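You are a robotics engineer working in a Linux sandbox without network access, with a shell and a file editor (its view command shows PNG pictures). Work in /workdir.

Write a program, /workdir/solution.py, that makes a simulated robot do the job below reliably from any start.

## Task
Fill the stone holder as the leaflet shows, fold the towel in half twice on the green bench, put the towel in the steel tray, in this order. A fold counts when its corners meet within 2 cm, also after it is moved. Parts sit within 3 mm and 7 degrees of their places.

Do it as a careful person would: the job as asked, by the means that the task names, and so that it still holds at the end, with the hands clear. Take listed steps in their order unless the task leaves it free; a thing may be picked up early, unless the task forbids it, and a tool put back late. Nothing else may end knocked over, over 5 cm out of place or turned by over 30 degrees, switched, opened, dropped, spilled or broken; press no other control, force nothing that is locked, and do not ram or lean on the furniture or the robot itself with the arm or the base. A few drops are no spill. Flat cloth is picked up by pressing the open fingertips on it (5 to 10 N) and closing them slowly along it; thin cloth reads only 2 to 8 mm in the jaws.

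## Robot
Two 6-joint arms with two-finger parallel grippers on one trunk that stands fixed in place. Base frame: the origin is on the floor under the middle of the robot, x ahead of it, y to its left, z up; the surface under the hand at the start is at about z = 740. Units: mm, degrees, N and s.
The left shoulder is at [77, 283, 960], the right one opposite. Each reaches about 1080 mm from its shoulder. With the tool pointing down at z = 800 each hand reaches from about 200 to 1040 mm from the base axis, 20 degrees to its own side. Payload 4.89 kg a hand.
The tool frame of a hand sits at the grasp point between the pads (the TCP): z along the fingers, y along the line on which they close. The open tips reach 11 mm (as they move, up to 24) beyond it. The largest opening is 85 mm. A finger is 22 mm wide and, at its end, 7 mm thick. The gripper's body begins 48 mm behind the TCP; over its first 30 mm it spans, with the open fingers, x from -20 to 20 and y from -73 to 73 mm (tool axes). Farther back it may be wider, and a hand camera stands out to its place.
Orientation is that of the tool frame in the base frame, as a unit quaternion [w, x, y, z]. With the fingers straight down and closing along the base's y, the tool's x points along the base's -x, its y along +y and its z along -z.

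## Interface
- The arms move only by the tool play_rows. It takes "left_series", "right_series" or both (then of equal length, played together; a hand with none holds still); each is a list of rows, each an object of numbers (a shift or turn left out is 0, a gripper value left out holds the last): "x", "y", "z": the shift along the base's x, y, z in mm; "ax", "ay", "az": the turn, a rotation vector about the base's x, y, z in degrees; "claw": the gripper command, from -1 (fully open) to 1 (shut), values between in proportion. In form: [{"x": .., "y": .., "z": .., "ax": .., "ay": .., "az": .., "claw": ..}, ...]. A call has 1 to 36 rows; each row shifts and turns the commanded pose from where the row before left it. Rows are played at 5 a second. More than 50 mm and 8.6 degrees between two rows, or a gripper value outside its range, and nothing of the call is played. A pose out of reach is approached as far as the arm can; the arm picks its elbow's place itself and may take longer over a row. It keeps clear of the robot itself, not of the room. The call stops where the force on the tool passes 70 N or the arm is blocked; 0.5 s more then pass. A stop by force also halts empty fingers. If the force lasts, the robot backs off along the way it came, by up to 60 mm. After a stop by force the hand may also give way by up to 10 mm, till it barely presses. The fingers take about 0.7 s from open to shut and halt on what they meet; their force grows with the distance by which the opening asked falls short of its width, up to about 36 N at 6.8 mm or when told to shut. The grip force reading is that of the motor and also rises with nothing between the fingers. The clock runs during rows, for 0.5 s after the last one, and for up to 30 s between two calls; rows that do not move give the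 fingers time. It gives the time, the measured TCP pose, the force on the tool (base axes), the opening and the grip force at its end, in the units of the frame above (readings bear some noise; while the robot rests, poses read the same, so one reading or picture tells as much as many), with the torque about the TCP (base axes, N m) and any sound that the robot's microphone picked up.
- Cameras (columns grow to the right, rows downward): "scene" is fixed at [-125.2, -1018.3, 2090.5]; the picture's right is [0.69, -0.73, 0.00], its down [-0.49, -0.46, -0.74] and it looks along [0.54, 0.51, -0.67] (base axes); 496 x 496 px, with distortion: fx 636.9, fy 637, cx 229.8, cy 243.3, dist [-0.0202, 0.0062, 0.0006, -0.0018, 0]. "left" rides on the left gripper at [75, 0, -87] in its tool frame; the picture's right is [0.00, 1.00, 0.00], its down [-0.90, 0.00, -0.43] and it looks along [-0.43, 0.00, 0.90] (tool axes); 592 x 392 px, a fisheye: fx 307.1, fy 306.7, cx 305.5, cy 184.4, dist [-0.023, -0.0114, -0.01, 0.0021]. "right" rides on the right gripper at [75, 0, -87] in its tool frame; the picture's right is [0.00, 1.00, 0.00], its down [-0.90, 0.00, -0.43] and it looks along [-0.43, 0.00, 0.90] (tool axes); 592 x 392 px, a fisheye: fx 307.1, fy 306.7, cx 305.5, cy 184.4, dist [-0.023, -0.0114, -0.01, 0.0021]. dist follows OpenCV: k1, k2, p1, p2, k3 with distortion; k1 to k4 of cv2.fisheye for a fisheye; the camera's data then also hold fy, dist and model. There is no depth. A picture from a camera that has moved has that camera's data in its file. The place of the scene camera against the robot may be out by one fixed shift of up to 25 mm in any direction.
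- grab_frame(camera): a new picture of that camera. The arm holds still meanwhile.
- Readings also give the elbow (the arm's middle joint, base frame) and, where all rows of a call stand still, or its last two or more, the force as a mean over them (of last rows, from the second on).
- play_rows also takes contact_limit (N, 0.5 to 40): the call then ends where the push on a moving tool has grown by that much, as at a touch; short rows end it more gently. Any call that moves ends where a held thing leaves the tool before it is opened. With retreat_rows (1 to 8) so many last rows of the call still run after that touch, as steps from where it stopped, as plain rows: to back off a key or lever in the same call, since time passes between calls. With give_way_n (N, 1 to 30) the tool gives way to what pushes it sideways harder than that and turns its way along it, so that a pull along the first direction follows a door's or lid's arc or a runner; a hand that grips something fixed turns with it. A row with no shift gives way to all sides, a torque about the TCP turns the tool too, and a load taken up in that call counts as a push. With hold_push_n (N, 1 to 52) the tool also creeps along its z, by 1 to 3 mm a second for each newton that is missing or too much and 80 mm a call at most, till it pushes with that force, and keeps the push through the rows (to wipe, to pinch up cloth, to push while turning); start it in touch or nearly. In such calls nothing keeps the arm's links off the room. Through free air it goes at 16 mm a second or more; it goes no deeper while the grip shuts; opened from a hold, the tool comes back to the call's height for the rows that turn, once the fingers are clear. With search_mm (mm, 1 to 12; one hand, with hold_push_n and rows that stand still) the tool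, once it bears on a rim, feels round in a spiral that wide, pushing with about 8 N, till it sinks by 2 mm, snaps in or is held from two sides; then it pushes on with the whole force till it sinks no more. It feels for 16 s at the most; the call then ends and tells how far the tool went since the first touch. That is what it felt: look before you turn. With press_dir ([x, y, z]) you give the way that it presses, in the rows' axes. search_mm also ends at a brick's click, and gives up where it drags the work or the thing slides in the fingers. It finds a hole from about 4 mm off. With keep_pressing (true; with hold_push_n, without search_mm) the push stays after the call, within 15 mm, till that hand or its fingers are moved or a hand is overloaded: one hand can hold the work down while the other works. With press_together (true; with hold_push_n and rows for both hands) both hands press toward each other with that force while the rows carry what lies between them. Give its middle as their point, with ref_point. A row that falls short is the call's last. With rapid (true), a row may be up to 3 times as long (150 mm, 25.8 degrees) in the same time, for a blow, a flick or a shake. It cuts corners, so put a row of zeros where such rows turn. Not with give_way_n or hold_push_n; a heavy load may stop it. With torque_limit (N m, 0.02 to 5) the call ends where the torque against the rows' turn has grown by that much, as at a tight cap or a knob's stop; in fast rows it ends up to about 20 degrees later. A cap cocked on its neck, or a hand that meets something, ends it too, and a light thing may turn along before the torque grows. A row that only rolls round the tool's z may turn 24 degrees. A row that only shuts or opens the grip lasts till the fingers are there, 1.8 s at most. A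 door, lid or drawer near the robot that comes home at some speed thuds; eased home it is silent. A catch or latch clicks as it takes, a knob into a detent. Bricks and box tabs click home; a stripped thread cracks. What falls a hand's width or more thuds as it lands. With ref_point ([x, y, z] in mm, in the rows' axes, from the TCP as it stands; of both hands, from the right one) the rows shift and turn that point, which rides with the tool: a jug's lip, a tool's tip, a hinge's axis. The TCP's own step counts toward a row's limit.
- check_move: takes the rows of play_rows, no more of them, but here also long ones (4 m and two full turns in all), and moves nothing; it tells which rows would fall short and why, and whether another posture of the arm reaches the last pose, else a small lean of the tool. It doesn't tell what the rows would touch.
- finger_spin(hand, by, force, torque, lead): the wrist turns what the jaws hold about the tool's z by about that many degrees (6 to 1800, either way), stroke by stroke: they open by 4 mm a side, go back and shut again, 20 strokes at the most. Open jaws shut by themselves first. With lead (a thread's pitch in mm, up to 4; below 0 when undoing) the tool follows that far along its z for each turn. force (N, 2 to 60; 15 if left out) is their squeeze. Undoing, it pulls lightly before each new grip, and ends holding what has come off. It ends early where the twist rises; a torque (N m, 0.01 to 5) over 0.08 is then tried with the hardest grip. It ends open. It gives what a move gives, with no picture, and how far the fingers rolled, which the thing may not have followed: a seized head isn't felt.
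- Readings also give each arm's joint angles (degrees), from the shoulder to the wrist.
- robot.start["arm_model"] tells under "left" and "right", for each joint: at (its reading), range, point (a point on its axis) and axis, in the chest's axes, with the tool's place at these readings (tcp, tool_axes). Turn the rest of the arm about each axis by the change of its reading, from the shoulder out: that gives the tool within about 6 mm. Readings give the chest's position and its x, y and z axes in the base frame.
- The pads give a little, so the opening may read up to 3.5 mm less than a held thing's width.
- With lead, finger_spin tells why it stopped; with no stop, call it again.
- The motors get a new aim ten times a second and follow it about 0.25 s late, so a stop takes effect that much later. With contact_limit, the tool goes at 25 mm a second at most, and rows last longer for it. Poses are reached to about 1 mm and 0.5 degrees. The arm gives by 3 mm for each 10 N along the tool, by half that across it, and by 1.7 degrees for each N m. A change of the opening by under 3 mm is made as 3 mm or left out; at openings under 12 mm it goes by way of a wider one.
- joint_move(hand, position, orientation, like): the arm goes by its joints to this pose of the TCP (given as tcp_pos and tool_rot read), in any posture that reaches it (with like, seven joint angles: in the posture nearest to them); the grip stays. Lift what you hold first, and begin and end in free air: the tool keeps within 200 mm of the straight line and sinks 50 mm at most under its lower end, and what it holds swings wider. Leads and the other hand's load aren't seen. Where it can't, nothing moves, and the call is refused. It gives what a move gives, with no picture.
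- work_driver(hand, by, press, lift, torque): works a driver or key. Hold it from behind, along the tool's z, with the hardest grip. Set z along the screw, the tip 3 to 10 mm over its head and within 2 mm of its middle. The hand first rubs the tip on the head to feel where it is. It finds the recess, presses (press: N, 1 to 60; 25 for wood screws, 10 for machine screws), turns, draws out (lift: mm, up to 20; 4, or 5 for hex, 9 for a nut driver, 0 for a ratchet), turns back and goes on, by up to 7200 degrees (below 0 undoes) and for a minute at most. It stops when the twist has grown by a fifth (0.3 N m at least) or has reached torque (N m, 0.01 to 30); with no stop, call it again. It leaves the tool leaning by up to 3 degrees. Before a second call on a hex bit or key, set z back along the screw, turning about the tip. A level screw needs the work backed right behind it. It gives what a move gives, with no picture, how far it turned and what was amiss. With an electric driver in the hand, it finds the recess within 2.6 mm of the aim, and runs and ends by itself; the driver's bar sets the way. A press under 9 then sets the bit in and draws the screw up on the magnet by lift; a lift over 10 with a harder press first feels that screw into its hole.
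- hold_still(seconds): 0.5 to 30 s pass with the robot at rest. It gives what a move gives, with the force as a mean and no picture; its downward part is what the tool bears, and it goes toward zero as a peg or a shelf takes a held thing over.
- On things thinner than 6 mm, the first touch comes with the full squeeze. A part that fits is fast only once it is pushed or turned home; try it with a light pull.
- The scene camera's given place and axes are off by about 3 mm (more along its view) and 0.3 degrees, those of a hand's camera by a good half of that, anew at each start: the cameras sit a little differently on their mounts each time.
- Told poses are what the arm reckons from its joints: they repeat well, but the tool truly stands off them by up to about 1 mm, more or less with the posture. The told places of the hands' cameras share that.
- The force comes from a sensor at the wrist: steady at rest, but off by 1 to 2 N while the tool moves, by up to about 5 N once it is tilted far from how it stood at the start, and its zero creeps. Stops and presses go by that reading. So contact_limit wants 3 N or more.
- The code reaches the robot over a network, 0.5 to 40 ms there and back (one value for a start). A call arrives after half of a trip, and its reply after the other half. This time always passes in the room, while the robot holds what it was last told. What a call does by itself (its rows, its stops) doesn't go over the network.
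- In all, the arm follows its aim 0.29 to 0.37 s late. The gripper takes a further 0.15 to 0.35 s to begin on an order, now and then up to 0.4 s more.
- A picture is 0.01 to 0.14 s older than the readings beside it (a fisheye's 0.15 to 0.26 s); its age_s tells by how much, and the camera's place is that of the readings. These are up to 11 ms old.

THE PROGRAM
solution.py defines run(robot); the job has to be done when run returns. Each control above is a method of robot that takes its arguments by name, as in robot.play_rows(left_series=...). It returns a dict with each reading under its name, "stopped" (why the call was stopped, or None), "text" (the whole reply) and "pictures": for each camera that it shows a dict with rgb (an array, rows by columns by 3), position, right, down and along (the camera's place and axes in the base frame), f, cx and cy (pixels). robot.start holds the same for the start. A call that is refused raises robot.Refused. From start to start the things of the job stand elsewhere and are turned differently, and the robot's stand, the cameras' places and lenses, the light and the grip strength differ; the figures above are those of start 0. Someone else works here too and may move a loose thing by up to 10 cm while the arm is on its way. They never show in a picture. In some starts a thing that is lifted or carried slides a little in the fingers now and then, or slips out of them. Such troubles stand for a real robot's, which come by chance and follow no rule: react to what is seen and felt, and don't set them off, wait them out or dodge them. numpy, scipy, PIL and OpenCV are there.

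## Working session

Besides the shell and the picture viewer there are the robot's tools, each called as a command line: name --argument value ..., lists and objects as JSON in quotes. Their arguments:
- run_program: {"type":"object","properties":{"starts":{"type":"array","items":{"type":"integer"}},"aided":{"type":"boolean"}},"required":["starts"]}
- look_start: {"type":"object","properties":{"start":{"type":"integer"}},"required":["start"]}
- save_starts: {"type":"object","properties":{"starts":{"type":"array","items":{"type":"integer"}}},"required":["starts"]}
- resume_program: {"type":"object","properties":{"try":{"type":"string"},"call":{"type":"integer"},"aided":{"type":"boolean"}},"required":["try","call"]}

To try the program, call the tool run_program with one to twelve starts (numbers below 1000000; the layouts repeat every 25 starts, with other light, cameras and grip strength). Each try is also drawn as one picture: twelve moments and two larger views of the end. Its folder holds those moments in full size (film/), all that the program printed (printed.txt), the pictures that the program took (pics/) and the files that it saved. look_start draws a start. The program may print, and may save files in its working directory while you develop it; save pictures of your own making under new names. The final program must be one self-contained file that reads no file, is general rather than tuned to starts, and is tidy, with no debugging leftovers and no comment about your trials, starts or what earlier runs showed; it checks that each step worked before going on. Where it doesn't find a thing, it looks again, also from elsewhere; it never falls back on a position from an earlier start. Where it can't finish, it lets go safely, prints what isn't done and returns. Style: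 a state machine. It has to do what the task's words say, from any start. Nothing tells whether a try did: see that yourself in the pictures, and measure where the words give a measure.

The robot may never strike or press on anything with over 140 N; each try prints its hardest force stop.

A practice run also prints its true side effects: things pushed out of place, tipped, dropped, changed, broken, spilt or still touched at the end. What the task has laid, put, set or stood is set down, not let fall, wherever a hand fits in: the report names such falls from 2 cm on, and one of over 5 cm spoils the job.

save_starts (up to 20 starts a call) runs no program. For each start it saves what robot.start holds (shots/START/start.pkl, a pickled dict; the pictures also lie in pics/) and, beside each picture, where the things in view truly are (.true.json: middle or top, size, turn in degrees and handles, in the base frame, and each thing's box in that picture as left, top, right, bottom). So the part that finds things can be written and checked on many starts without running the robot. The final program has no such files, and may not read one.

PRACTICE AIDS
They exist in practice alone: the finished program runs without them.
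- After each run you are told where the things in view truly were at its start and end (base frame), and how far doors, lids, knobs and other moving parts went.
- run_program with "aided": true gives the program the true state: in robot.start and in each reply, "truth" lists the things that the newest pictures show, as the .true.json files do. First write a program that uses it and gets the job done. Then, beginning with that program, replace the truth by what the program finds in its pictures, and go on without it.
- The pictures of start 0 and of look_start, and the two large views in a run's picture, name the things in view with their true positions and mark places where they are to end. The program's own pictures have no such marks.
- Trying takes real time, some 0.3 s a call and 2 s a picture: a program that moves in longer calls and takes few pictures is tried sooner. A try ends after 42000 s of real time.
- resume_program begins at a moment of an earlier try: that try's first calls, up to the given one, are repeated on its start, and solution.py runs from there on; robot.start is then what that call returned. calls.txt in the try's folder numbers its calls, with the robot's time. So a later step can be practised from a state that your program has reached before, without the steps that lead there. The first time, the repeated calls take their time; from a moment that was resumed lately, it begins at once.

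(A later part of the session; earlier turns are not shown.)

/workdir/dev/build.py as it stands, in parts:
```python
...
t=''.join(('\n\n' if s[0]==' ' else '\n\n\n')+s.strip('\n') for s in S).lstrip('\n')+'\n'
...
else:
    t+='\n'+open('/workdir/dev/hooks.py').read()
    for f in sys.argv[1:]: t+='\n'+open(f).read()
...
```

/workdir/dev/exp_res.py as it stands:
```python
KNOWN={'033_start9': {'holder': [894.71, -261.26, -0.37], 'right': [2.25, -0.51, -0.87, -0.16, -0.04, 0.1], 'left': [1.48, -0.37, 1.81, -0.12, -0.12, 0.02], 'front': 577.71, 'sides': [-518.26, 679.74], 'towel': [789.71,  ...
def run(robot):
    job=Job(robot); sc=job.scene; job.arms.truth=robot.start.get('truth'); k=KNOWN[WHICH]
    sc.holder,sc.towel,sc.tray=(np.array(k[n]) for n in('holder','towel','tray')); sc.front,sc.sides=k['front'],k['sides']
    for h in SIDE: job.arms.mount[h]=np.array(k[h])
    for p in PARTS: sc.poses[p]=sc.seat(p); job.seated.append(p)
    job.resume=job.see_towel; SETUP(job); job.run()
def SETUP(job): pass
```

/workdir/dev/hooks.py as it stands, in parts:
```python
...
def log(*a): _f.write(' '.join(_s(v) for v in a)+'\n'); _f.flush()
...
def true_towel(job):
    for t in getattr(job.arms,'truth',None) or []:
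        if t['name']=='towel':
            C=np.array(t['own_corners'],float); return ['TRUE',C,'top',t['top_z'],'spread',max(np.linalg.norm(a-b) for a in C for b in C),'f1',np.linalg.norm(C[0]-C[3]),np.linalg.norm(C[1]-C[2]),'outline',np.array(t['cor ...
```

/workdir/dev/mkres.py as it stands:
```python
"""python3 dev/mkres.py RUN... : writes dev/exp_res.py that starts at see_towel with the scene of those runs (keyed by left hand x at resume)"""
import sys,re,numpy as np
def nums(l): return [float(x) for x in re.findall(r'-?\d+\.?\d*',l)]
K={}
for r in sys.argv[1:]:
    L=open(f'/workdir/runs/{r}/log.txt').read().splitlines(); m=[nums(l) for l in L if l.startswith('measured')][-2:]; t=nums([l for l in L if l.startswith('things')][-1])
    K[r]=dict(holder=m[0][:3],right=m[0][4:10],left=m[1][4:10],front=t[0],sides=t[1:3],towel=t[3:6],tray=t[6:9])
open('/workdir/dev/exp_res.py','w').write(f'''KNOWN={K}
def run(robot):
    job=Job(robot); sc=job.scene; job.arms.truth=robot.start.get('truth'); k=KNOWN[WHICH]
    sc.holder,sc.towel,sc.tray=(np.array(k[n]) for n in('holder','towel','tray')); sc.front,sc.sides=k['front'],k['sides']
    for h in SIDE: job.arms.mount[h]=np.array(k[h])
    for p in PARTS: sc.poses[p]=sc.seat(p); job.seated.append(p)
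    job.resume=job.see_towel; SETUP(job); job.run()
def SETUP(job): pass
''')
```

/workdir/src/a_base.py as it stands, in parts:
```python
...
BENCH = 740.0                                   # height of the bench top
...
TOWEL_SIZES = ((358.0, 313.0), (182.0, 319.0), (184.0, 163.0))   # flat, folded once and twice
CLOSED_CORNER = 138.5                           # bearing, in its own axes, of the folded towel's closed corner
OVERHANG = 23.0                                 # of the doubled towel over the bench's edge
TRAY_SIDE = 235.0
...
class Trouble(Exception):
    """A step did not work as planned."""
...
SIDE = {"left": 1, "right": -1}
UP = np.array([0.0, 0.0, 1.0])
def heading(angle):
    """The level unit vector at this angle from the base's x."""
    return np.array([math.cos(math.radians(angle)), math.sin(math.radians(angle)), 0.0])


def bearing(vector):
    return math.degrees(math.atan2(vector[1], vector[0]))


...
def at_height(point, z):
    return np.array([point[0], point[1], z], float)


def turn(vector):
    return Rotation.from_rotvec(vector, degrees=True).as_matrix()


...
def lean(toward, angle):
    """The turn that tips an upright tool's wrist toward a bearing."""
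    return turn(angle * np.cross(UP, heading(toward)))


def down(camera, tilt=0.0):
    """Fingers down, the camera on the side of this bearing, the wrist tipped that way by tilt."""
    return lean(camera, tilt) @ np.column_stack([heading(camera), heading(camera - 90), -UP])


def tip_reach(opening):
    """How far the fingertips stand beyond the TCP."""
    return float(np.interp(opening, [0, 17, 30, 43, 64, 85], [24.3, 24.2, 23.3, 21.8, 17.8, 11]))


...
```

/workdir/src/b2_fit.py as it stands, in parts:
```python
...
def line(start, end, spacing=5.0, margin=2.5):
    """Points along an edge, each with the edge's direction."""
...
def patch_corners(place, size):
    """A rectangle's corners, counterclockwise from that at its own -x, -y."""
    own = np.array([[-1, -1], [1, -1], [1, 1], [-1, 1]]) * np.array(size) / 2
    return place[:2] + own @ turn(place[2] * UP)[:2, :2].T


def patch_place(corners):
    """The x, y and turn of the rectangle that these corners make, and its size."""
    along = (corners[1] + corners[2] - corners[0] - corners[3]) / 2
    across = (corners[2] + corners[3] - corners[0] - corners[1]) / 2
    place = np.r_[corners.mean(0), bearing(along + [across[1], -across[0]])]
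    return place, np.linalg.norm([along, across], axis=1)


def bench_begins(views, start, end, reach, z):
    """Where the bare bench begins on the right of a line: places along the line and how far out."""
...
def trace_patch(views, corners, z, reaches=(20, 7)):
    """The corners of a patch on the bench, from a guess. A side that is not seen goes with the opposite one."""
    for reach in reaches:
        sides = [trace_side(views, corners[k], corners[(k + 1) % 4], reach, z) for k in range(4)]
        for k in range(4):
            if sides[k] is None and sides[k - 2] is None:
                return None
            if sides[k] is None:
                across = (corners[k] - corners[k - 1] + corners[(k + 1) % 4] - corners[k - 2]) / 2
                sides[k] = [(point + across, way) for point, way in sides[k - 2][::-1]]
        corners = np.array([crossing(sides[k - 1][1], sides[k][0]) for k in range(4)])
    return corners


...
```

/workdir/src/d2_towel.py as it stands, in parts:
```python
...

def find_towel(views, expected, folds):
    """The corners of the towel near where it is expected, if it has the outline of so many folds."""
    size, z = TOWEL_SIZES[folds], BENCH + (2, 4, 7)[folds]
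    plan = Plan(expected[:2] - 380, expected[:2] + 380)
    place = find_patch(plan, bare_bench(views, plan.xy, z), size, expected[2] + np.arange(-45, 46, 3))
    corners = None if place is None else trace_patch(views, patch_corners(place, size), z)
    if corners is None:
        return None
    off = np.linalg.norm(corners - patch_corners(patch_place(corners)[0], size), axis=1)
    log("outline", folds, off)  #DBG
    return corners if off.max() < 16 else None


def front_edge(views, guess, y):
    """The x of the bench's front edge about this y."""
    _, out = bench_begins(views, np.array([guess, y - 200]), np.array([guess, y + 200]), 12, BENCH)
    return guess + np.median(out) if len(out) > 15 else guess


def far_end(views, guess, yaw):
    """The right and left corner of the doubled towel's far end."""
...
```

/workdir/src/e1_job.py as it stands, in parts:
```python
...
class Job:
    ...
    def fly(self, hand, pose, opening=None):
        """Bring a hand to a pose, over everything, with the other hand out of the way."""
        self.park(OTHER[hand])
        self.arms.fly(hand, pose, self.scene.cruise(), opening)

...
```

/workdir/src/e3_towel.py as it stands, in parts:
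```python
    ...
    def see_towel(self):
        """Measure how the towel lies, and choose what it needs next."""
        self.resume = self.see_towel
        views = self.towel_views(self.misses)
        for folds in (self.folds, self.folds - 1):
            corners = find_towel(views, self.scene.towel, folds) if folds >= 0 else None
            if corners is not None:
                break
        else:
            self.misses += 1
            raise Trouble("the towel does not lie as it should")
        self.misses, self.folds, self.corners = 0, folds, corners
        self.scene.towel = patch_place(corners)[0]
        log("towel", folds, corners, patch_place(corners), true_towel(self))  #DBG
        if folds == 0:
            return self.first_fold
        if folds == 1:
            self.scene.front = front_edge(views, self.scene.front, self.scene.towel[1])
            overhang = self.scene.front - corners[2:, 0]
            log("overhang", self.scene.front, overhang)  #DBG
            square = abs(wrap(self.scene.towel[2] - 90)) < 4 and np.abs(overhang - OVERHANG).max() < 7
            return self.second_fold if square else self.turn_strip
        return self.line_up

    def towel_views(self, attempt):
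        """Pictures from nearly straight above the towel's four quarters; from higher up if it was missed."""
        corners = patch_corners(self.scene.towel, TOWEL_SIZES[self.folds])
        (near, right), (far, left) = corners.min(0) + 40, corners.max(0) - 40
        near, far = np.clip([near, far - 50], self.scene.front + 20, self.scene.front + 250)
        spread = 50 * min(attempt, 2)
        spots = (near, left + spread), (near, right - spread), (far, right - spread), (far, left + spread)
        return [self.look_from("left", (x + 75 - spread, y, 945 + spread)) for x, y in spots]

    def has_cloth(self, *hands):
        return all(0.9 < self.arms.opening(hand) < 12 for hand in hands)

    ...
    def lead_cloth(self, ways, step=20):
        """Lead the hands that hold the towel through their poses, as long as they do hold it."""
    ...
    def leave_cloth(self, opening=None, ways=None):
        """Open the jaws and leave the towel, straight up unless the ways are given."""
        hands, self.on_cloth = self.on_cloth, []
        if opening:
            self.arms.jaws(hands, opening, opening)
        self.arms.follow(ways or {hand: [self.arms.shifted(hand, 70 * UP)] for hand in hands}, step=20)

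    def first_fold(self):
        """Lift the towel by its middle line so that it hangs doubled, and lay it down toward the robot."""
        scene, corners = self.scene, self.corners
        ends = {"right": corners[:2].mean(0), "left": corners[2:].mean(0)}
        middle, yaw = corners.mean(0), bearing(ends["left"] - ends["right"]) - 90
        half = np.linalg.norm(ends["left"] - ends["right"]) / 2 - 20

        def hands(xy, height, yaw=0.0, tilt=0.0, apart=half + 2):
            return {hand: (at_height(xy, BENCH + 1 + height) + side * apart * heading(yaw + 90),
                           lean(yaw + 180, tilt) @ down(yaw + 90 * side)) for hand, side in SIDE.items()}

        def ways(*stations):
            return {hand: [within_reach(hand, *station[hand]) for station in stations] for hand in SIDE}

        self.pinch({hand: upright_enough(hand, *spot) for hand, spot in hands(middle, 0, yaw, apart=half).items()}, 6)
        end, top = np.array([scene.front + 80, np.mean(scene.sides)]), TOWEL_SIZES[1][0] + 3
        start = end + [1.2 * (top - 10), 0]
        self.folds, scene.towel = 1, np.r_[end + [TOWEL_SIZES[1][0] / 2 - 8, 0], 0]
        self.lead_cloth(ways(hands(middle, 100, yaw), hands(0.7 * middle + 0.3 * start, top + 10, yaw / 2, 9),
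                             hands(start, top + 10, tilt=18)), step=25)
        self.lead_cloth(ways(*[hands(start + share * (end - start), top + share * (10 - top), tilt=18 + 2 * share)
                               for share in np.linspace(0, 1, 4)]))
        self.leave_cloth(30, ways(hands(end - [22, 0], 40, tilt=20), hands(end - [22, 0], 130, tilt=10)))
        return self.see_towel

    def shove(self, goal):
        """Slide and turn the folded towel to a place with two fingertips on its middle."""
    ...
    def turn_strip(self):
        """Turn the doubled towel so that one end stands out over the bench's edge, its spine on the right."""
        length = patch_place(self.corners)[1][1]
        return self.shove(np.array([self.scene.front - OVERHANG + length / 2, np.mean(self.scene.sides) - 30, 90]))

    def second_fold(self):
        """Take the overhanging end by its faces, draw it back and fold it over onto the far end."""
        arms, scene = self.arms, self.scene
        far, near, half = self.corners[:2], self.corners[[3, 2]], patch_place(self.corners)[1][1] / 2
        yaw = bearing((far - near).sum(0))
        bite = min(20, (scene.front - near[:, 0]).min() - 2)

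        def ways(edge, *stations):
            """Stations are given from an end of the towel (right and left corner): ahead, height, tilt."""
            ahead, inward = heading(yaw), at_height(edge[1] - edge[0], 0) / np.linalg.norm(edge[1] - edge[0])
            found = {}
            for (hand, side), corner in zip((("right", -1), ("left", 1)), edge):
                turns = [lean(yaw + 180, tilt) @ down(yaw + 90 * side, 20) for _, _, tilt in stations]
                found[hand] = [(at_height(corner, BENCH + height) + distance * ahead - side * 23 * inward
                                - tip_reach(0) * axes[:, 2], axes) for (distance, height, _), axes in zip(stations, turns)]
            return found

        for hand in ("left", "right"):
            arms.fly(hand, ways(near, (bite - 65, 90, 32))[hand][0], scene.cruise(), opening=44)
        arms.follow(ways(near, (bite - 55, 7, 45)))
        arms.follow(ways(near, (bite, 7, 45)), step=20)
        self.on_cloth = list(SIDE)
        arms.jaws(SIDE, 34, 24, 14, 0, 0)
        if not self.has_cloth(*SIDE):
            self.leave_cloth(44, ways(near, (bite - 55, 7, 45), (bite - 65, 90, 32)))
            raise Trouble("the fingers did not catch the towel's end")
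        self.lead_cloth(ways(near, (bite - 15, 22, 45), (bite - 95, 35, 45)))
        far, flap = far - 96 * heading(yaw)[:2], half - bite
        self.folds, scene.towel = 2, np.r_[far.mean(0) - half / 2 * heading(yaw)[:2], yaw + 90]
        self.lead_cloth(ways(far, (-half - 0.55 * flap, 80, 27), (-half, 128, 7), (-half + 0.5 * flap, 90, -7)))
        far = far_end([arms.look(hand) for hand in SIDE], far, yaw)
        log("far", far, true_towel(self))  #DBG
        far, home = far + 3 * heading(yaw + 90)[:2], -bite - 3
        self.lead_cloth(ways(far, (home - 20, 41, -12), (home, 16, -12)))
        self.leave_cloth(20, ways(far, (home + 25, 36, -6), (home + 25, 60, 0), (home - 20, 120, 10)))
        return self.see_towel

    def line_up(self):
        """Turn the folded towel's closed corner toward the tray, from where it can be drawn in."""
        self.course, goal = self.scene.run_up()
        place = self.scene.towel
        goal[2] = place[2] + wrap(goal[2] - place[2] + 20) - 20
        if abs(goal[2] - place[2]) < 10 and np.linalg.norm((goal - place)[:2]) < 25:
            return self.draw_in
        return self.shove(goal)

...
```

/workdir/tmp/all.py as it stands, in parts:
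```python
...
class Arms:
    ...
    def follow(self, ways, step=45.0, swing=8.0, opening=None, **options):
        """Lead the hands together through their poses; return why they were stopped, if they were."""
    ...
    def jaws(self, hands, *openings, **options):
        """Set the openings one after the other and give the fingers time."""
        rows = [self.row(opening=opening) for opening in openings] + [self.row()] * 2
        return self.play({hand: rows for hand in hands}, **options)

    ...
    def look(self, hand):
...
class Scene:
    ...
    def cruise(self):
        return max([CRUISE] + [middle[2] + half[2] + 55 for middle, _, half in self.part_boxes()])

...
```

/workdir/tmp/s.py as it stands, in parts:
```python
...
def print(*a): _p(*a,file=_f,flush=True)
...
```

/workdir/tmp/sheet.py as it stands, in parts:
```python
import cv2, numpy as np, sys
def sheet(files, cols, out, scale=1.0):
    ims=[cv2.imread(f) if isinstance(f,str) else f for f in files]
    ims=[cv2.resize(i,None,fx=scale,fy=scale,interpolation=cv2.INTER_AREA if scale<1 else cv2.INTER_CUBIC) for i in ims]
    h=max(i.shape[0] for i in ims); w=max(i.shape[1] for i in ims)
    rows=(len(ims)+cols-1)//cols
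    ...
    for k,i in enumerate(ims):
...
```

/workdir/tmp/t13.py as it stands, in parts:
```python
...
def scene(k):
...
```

```bash
cd /workdir; cat > dev/tlog.sh <<'EOF'
# short towel log
awk '/STATE see_towel/{f=1} f' runs/$1/log.txt | grep -E "^(STATE [ftsdl][iuerh][rcano]|SETBACK|towel|overhang|far|end|outline|patch)|ROW|stopped|SHORT|press_dir" | grep -v "STATE see" | sed 's/\.[0-9][0-9]*//g; s/press_dir.*\]//' | cut -c1-${2:-260}
EOF
sh dev/tlog.sh 034_start9 | head -22; awk '/STATE second_fold/{n++} n==1' runs/034_start9/log.txt | head -9 | cut -c1-150; P=$(ls runs/034_start9/pics/*left.png | sed -n '2,13p'); python3 tmp/sheet.py tmp/a.png 4 0.6 $P
```

```text
patch [358 313] 0 [789 68 10]
outline 0 [2 1 1 2]
towel 0 [[635 -110] [989 -55] [940 250] [589 194]] [[788 69 8] [356 309]] [TRUE [[590 193 741] [638 -111 741] [989 -57 741] [940 250 742]] top 760 spread 470 f1 354 355 outline [[590 193] [638 -111] [989 -57] [940 250]]]
STATE first_fold None
play left:[[768 203 764] 36 [-2 0 6]] right:[[809 -63 764] 36 [-1 0 6]] 6 hold_push_n:6    775
play left:[[767 203 765] 2 [-0 -0 5]] right:[[809 -63 766] 2 [-1 0 5]] 6 hold_push_n:6    787
patch [182 319] 0 [732 80 0]
outline 1 [7 1 1 7]
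towel 1 [[641 -72] [821 -79] [819 241] [640 232]] [[730 80 0] [179 313]] [TRUE [[818 241 741] [819 -77 741] [820 -81 743] [820 237 743]] top 754 spread 322 f1 4 4 outline [[643 232] [643 -73] [820 -81] [818 241]]]
overhang 577 [-242 -63]
STATE turn_strip None
play left:[[729 80 758] 70 [-0 -0 3]] 6 hold_push_n:5    823
play left:[[710 50 758] 70 [0 1 5]] 18 hold_push_n:5    827
patch [182 319] 0 [709 54 93]
outline 1 [3 1 3 1]
towel 1 [[869 -30] [869 149] [550 139] [551 -38]] [[710 55 91] [179 318]] [TRUE [[560 138 721] [867 146 741] [870 147 743] [557 140 731]] top 748 spread 313 f1 10 3 outline [[557 140] [562 -38] [870 -30] [870 147]]]
overhang 580 [29 29]
STATE second_fold None
SETBACK the fingers did not catch the towel's end
patch [182 319] 0 [708 55 91]
outline 1 [3 1 3 1]
towel 1 [[870 -29] [869 149] [550 140] [551 -38]] [[710 55 91] [179 319]] [TRUE [[560 138 721] [867 146 741] [870 147 743] [557 140 730]] top 748 spread 313 f1 9 3 outline [[557 140] [562 -38] [870 -30] [870 147]]]
STATE second_fold None
play left:[[493.2 123.8 847.9] 43.9 [-0.5 -1.1 1.4]] 17    848.7
play right:[[493.4 -24.7 845.7] 43.6 [-0.9 -0.3 1.2]] 17    852.7
play right:[[500.2 -24.5 760] 43.6 [-1.1 -1 1.9]] left:[[499.7 124.8 761.2] 43.9 [-0.7 -2 1.5]] 2    853.9
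play right:[[554.8 -22.7 759.7] 43.6 [-1.1 -0.5 1.2]] left:[[553.8 126 761.3] 43.9 [-0.8 -1.6 1.5]] 3    855.1
play left:[[553.9 126 761.3] 0 [-0.8 -1.7 1.6]] right:[[554.9 -22.7 759.5] 0 [-1.2 -0.6 1.3]] 7    858.1
play left:[[553.9 126 761.3] 43.6 [-0.7 -1.7 1.7]] right:[[554.9 -22.7 759.5] 43.9 [-1.2 -0.4 1.3]] 4    860.2
play right:[[493.2 -24.6 845.7] 43.9 [-0.9 0.2 0.9]] left:[[493.6 123.9 845.7] 43.6 [-0.4 -1.8 1.7]] 8    863.2
SETBACK the fingers did not catch the towel's end
```

View /workdir/tmp/a.png

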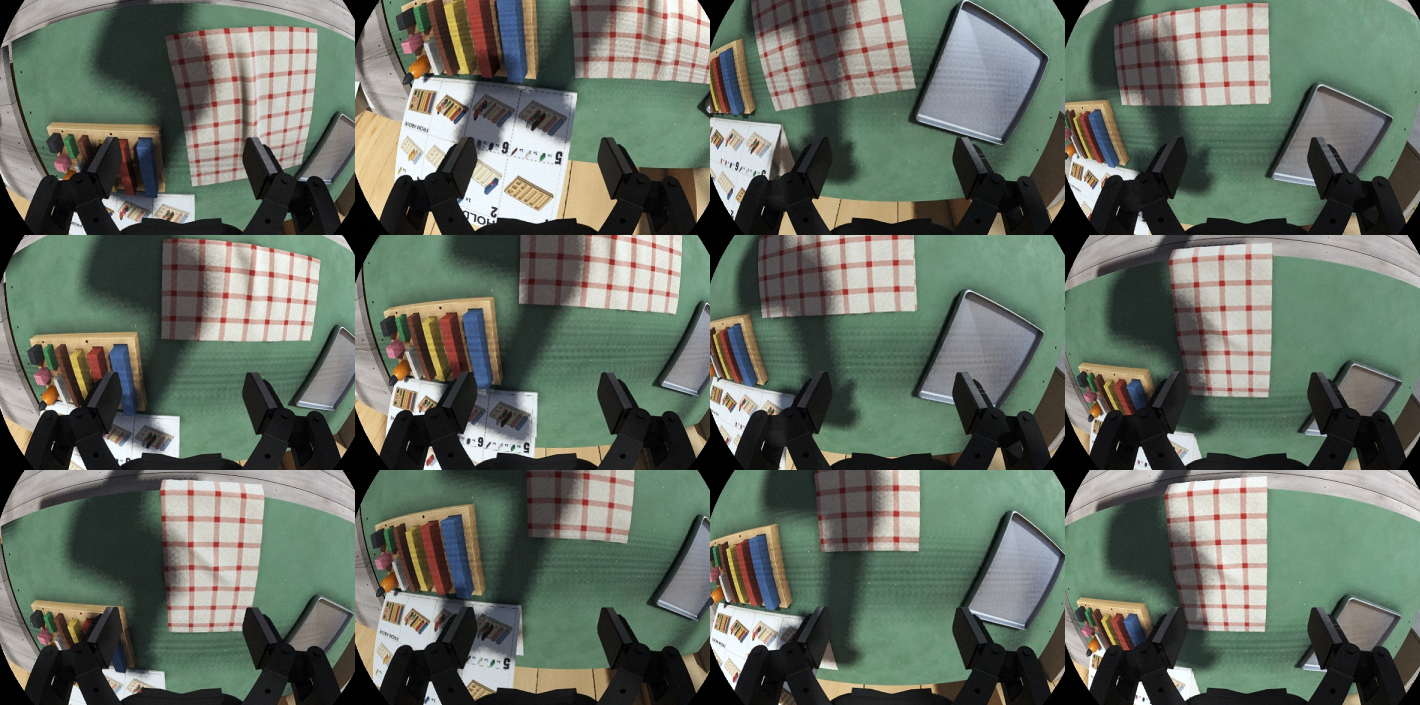

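```bash
cd /workdir; python3 - <<'EOF'
import glob,re,ast
o=[]
for f in sorted(glob.glob('runs/02[2-8]*/log.txt')):
    L=open(f).read().splitlines()
    for i,l in enumerate(L):
        if l.startswith('TOWEL end1') or l.startswith('TOWEL shove'):
            C=ast.literal_eval(l[l.index('{'):])['own_corners']; n=[c for c in C if c[0]<630]
            g=[re.search(r'w (\S+).*F \[(\S+),',m).groups() for m in L[i:i+6] if m.startswith('grip')]
            if n: o.append((f[5:8],[(630-c[0],c[2]-740) for c in n],g))
for a in o: print(*a)
EOF
```

```text
022 [(16, 0), (22, 2)] []
022 [(10, 1), (15, 3)] []
023 [(12, 1), (18, 3)] [('4.0', '-9.6')]
023 [(13, 1), (19, 3)] [('4.5', '-9.0')]
024 [(14, 1), (20, 5)] [('4.8', '-8.4'), ('4.0', '-10.0')]
024 [(14, 1), (20, 5)] [('4.5', '-11.9'), ('2.8', '-11.4')]
024 [(15, 1), (20, 5)] [('4.5', '-9.3'), ('2.4', '-8.5')]
024 [(14, 1), (20, 5)] [('4.4', '-10.1'), ('2.7', '-13.6')]
026 [(5, 1), (1, 4)] [('3.2', '-10.1'), ('6.5', '-12.9')]
026 [(7, 1), (2, 4)] [('3.8', '-15.1'), ('9.4', '-5.6')]
026 [(9, 1), (5, 4)] [('3.6', '-10.4'), ('9.6', '-2.2')]
026 [(5, 1), (1, 4)] [('3.2', '-12.5'), ('8.3', '-11.4')]
028 [(14, 0), (9, 4)] [('3.2', '-5.9'), ('4.0', '-10.0')]
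028 [(23, -2), (19, 2)] [('8.8', '-5.8'), ('3.1', '-8.2')]
028 [(21, -1), (17, 3)] [('2.4', '-3.4'), ('3.3', '-8.3')]
028 [(22, -2), (17, 4)] [('8.8', '-3.0'), ('9.5', '-1.7')]
```

```bash
cd /workdir; python3 - <<'EOF'
s=open('src/e3_towel.py').read()
s=s.replace("""            corners = find_towel(views, self.scene.towel, folds) if folds >= 0 else None
""","""            shape = self.corners if folds == self.folds else None
            corners = find_towel(views, self.scene.towel, folds, shape) if folds >= 0 else None
""")
s=s.replace("self.misses, self.folds, self.corners = 0, folds, corners","self.misses, self.folds, self.corners, self.views = 0, folds, corners, views")
s=s.replace("np.abs(overhang - OVERHANG).max() < 7","np.abs(overhang - OVERHANG).max() < 5")
s=s.replace("""        near, far = np.clip([near, far - 50], self.scene.front + 20, self.scene.front + 250)
""","""        near, far = np.clip([near * (self.folds == 2), far - 50], self.scene.front + 20, self.scene.front + 250)
""")
s=s.replace("""        ends = {"right": corners[:2].mean(0), "left": corners[2:].mean(0)}
        middle, yaw = corners.mean(0), bearing(ends["left"] - ends["right"]) - 90
        half = np.linalg.norm(ends["left"] - ends["right"]) / 2 - 20

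        def hands(xy, height, yaw=0.0, tilt=0.0, apart=half + 2):
""","""        right, left = side_middle(self.views, *corners[:2]), side_middle(self.views, *corners[2:])
        middle, yaw, half = (left + right) / 2, bearing(left - right) - 90, np.linalg.norm(left - right) / 2 - 20
        log("middle", right, left, half)  #DBG

        def hands(xy, height, yaw=0.0, tilt=0.0, apart=TOWEL_SIZES[1][1] / 2 - 20):
""")
s=s.replace("""        self.folds, scene.towel = 1, np.r_[end + [TOWEL_SIZES[1][0] / 2 - 8, 0], 0]
        self.lead_cloth(ways(hands(middle, 100, yaw),""","""        self.folds, self.corners, scene.towel = 1, None, np.r_[end + [TOWEL_SIZES[1][0] / 2 - 18, 0], 0]
        self.lead_cloth(ways(hands(middle, 100, yaw, apart=half),""")
s=s.replace("""        length = patch_place(self.corners)[1][1]
        return self.shove(np.array([self.scene.front - OVERHANG + length / 2, np.mean(self.scene.sides) - 30, 90]))
""","""        length = patch_place(self.corners)[1][1]
        return self.shove(np.array([self.scene.front - OVERHANG + length / 2, np.mean(self.scene.sides) - 30, 90]))
""")
a=s.index("        far, near, half = self.corners[:2]"); b=s.index("    def line_up")
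s=s[:a]+'''        far, near, half = self.corners[:2], self.corners[[3, 2]], patch_place(self.corners)[1][1] / 2
        yaw = bearing((far - near).sum(0))
        bites = (scene.front + 0.5 - near[:, :1]) * heading(yaw)[:2]
        grips, flap = near + bites, half - bites[:, 0].mean()

        def ways(line, *stations):
            """Stations (ahead, height, tilt) are given from a line across the towel, right to left."""
            inward, found = heading(bearing(line[1] - line[0])), {}
            for (hand, side), end in zip((("right", -1), ("left", 1)), line):
                turns = [lean(yaw + 180, tilt) @ down(yaw + 90 * side, 20) for _, _, tilt in stations]
                found[hand] = [(at_height(end, BENCH + height) + ahead * heading(yaw) - side * 23 * inward
                                - tip_reach(0) * axes[:, 2], axes) for (ahead, height, _), axes in zip(stations, turns)]
            return found

        for hand in ("left", "right"):
            arms.fly(hand, ways(grips, (-65, 90, 32))[hand][0], scene.cruise(), opening=50)
        arms.follow(ways(grips, (-55, 4, 45)))
        arms.follow(ways(grips, (-1, 4, 45), (0, 7, 45)), step=20)
        self.on_cloth = list(SIDE)
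        arms.jaws(SIDE, 38, 26, 14, 0, 0)
        if not self.has_cloth(*SIDE):
            self.leave_cloth(44, ways(grips, (-55, 7, 45), (-65, 90, 32)))
            raise Trouble("the fingers did not catch the towel's end")
        self.lead_cloth(ways(grips, (-15, 22, 45), (-95, 35, 45)))
        far = far - 96 * heading(yaw)[:2]
        self.folds, self.corners, scene.towel = 2, None, np.r_[far.mean(0) - half / 2 * heading(yaw)[:2], yaw + 90]
        self.lead_cloth(ways(far - bites, (-1.55 * flap, 80, 27), (-flap, flap - 10, 7), (-0.5 * flap, 90, -7)))
        far = far_end([arms.look(hand) for hand in SIDE], far, yaw)
        log("far", far, true_towel(self))  #DBG
        home = far - bites + 3 * heading(yaw + 90)[:2] - 3 * heading(yaw)[:2]
        self.lead_cloth(ways(home, (-20, 41, -12), (0, 16, -12)))
        self.leave_cloth(20, ways(home, (25, 36, -6), (25, 60, 0), (-20, 120, 10)))
        return self.see_towel

'''+s[b:]
open('src/e3_towel.py','w').write(s)
s=open('src/d2_towel.py').read()
s=s.replace('''def find_towel(views, expected, folds):
    """The corners of the towel near where it is expected, if it has the outline of so many folds."""''','''def find_towel(views, expected, folds, shape=None):
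    """The towel's corners near where it is expected, if it has the outline of so many folds.

    shape: its corners as they were before it was moved, for a side that cannot be seen now.
    """''')
s=s.replace('''    corners = None if place is None else trace_patch(views, patch_corners(place, size), z)
''','''    if place is None:
        return None
    shape = patch_corners(place, size) if shape is None else shape
    before = patch_place(shape)[0]
    corners = trace_patch(views, place[:2] + (shape - before[:2]) @ turn((before[2] - place[2]) * UP)[:2, :2], z)
''')
s=s.replace('''def front_edge(''','''def side_middle(views, start, end):
    """The middle of a side of the flat towel, which may be drawn in by a ridge."""
    middle, way = (start + end) / 2, heading(bearing(end - start))[:2]
    _, out = bench_begins(views, middle - 45 * way, middle + 45 * way, 14, BENCH + 2)
    return middle + np.median(out) * np.array([way[1], -way[0]]) if len(out) > 5 else middle


def front_edge(''')
open('src/d2_towel.py','w').write(s)
s=open('src/b2_fit.py').read()
s=s.replace('''                across = (corners[k] - corners[k - 1] + corners[(k + 1) % 4] - corners[k - 2]) / 2
                sides[k] = [(point + across, way) for point, way in sides[k - 2][::-1]]
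''','''                across = corners[k] - corners[k - 1], corners[(k + 1) % 4] - corners[k - 2]
                sides[k] = [(point + step, way) for (point, way), step in zip(sides[k - 2][::-1], across)]
''')
open('src/b2_fit.py','w').write(s)
s=open('src/a_base.py').read().replace("OVERHANG = 23.0                                 # of the doubled towel over the bench's edge","OVERHANG = 18.5                                 # over the bench's edge: enough to grip, too little to droop"); open('src/a_base.py','w').write(s)
s=open('dev/hooks.py').read().replace("return ['TRUE',C,'top',t['top_z'],'spread',max(np.linalg.norm(a-b) for a in C for b in C),'f1',np.linalg.norm(C[0]-C[3]),np.linalg.norm(C[1]-C[2]),'outline',np.array(t['corners'])[:,:2] if 'corners' in t else None]","return ['TRUE',C,'top',t['top_z'],'spread',max(np.linalg.norm(a-b) for a in C for b in C),'f1',np.linalg.norm(C[0]-C[3]),np.linalg.norm(C[1]-C[2]),'outline',np.array(t['corners'])[:,:2] if 'corners' in t else None]")
open('dev/hooks.py','w').write(s)
EOF
python3 dev/build.py dev/exp_res.py tmp/which.py; timeout 100 python3 dev/mock.py 9 2>&1 | tail -2 | cut -c1-200
```

```text
1785 lines
Not done: 
mock ok t=238
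```

resume_program --try "033_start9" --call 514 --aided true

```text
start 9: the program ran to its end; ended at 1154 s after 267 calls; force stops 0; side effects: none; picture: runs/035_start9/film.png
truly, at the start (base frame, mm): coarse water stone middle [713.0, -118.0, 765.0], turned -87.0 degrees; medium water stone middle [693.0, -272.0, 765.0], turned -89.0 degrees; fine water stone middle [794.0, -236.0, 765.0], turned -2.0 degrees; leather strop middle [675.0, -326.0, 763.0], turned -99.0 degrees; long slip stone middle [802.0, -458.0, 762.0], turned 29.0 degrees; short slip stone middle [656.0, -405.0, 762.0], turned -129.0 degrees; rubbing stone middle [692.0, 378.0, 767.0], turned 66.0 degrees; polishing bar middle [641.0, 458.0, 770.0], turned -93.0 degrees; honing oil flask middle [732.0, 297.0, 790.0], turned 45.0 degrees; towel middle [789.0, 68.0, 742.0], its own corners [[590.0, 193.0, 741.0], [637.0, -111.0, 742.0], [989.0, -57.0, 741.0], [940.0, 250.0, 742.0]], 96% lying open; green bench top [935.0, 80.0, 740.0], turned -90.0 degrees; cloth tray top [921.0, 396.0, 744.0], turned -108.0 degrees
truly, at the end (base frame, mm): coarse water stone middle [896.0, -151.0, 773.0], turned -90.0 degrees; medium water stone middle [896.0, -200.0, 773.0], turned -91.0 degrees; fine water stone middle [896.0, -244.0, 773.0], turned -90.0 degrees; leather strop middle [895.0, -286.0, 771.0], turned -90.0 degrees; long slip stone middle [933.0, -325.0, 770.0], turned 90.0 degrees; short slip stone middle [846.0, -325.0, 770.0], turned -90.0 degrees; rubbing stone middle [837.0, -369.0, 775.0], turned 89.0 degrees; polishing bar middle [892.0, -369.0, 778.0], turned -91.0 degrees; honing oil flask middle [950.0, -371.0, 798.0], turned 11.0 degrees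; towel middle [697.0, 228.0, 743.0], its own corners [[598.0, 175.0, 746.0], [593.0, 183.0, 741.0], [590.0, 182.0, 743.0], [594.0, 177.0, 744.0]], 27% lying open; green bench top [935.0, 80.0, 740.0], turned -90.0 degrees; cloth tray top [926.0, 404.0, 744.0], turned -110.0 degrees; wax tin middle [780.0, -800.0, 752.0], turned -90.0 degrees
draw_in: the fingers did not catch the towel
draw_in: the fingers did not catch the towel
draw_in: the fingers did not catch the towel
draw_in: the fingers did not catch the towel
draw_in: the fingers did not catch the towel
draw_in: the fingers did not catch the towel
Not done:
```

```bash
cd /workdir; sh dev/tlog.sh 035_start9 330 | grep -vE "^(patch|outline)" | head -36
```

```text
towel 0 [[635 -110] [989 -55] [940 250] [588 194]] [[788 69 8] [357 309]] [TRUE [[590 193 741] [638 -111 741] [989 -57 741] [940 250 742]] top 760 spread 470 f1 354 355 outline [[590 193] [638 -111] [989 -57] [940 250]]]
STATE first_fold None
play left:[[767 196 764] 36 [-2 0 7]] right:[[808 -56 764] 36 [-1 1 4]] 6 hold_push_n:6    777
play left:[[768 196 765] 2 [0 -0 5]] right:[[809 -56 766] 2 [-1 0 5]] 6 hold_push_n:6    790
towel 1 [[641 -80] [820 -79] [819 239] [640 239]] [[730 79 0] [179 319]] [TRUE [[819 239 741] [818 -78 741] [820 -81 743] [821 237 743]] top 749 spread 320 f1 3 4 outline [[642 239] [642 -80] [820 -81] [821 237]]]
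overhang 579 [-240 -60]
STATE turn_strip None
play left:[[728 78 758] 70 [-0 0 3]] 6 hold_push_n:5    826
play left:[[719 51 758] 70 [0 0 3]] 18 hold_push_n:5    830
towel 1 [[882 -27] [873 153] [555 134] [563 -44]] [[718 54 92] [180 319]] [TRUE [[557 132 736] [872 149 741] [874 152 743] [558 134 740]] top 746 spread 317 f1 4 4 outline [[558 134] [566 -44] [882 -27] [874 152]]]
overhang 580 [24 17]
STATE turn_strip None
play left:[[719 53 758] 70 [-0 0 3]] 6 hold_push_n:5    854
play left:[[721 51 758] 70 [-1 0 4]] 4 hold_push_n:5    856
towel 1 [[884 -30] [874 150] [555 134] [564 -43]] [[719 52 92] [179 319]] [TRUE [[559 133 739] [874 146 742] [875 149 743] [561 135 742]] top 744 spread 316 f1 4 3 outline [[559 133] [566 -44] [885 -30] [875 149]]]
overhang 580 [24 15]
STATE turn_strip None
play left:[[719 51 758] 70 [-0 0 2]] 6 hold_push_n:5    878
play left:[[720 49 758] 70 [-2 0 5]] 4 hold_push_n:5    879
towel 1 [[884 -34] [877 146] [558 136] [564 -42]] [[721 51 91] [179 319]] [TRUE [[561 134 740] [876 143 741] [878 145 743] [563 136 743]] top 744 spread 317 f1 4 3 outline [[561 134] [565 -43] [884 -34] [878 145]]]
overhang 580 [21 15]
STATE second_fold None
far [[790 -30] [778 152]] [TRUE [[691 138 841] [777 149 741] [779 151 743] [692 139 843]] top 843 spread 133 f1 2 3 outline [[611 140] [617 -39] [789 -28] [779 151]]]
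towel 2 [[786 -29] [782 154] [624 147] [629 -33]] [[705 59 91] [182 157]] [TRUE [[777 152 746] [783 147 741] [785 149 743] [779 153 744]] top 755 spread 9 f1 3 3 outline [[629 146] [632 -34] [788 -29] [785 149]]]
STATE line_up None
play left:[[706 59 762] 70 [-0 -0 -0]] 6 hold_push_n:5    952
play left:[[695 232 760] 69 [-0 -1 5]] 36 hold_push_n:5    959
towel 2 [[657 352] [588 184] [737 125] [805 291]] [[696 238 -112] [181 160]] [TRUE [[595 181 745] [592 188 741] [589 187 743] [593 182 744]] top 754 spread 8 f1 2 3 outline [[589 187] [732 126] [803 291] [657 351]]]
STATE line_up None
STATE draw_in None
play left:[[789 286 779] 36 [-2 0 7]] 6 hold_push_n:7    984
play left:[[789 286 769] 0 [-0 0 4]] 6 hold_push_n:7    986
SETBACK the fingers did not catch the towel
towel 2 [[660 352] [583 185] [731 120] [803 284]] [[694 235 -114] [181 159]] [TRUE [[591 182 746] [588 190 741] [585 188 743] [589 183 744]] top 755 spread 9 f1 3 4 outline [[585 188] [726 122] [802 281] [661 350]]]
STATE line_up None
play left:[[694 236 763] 70 [-0 -0 -0]] 6 hold_push_n:5    1009
```

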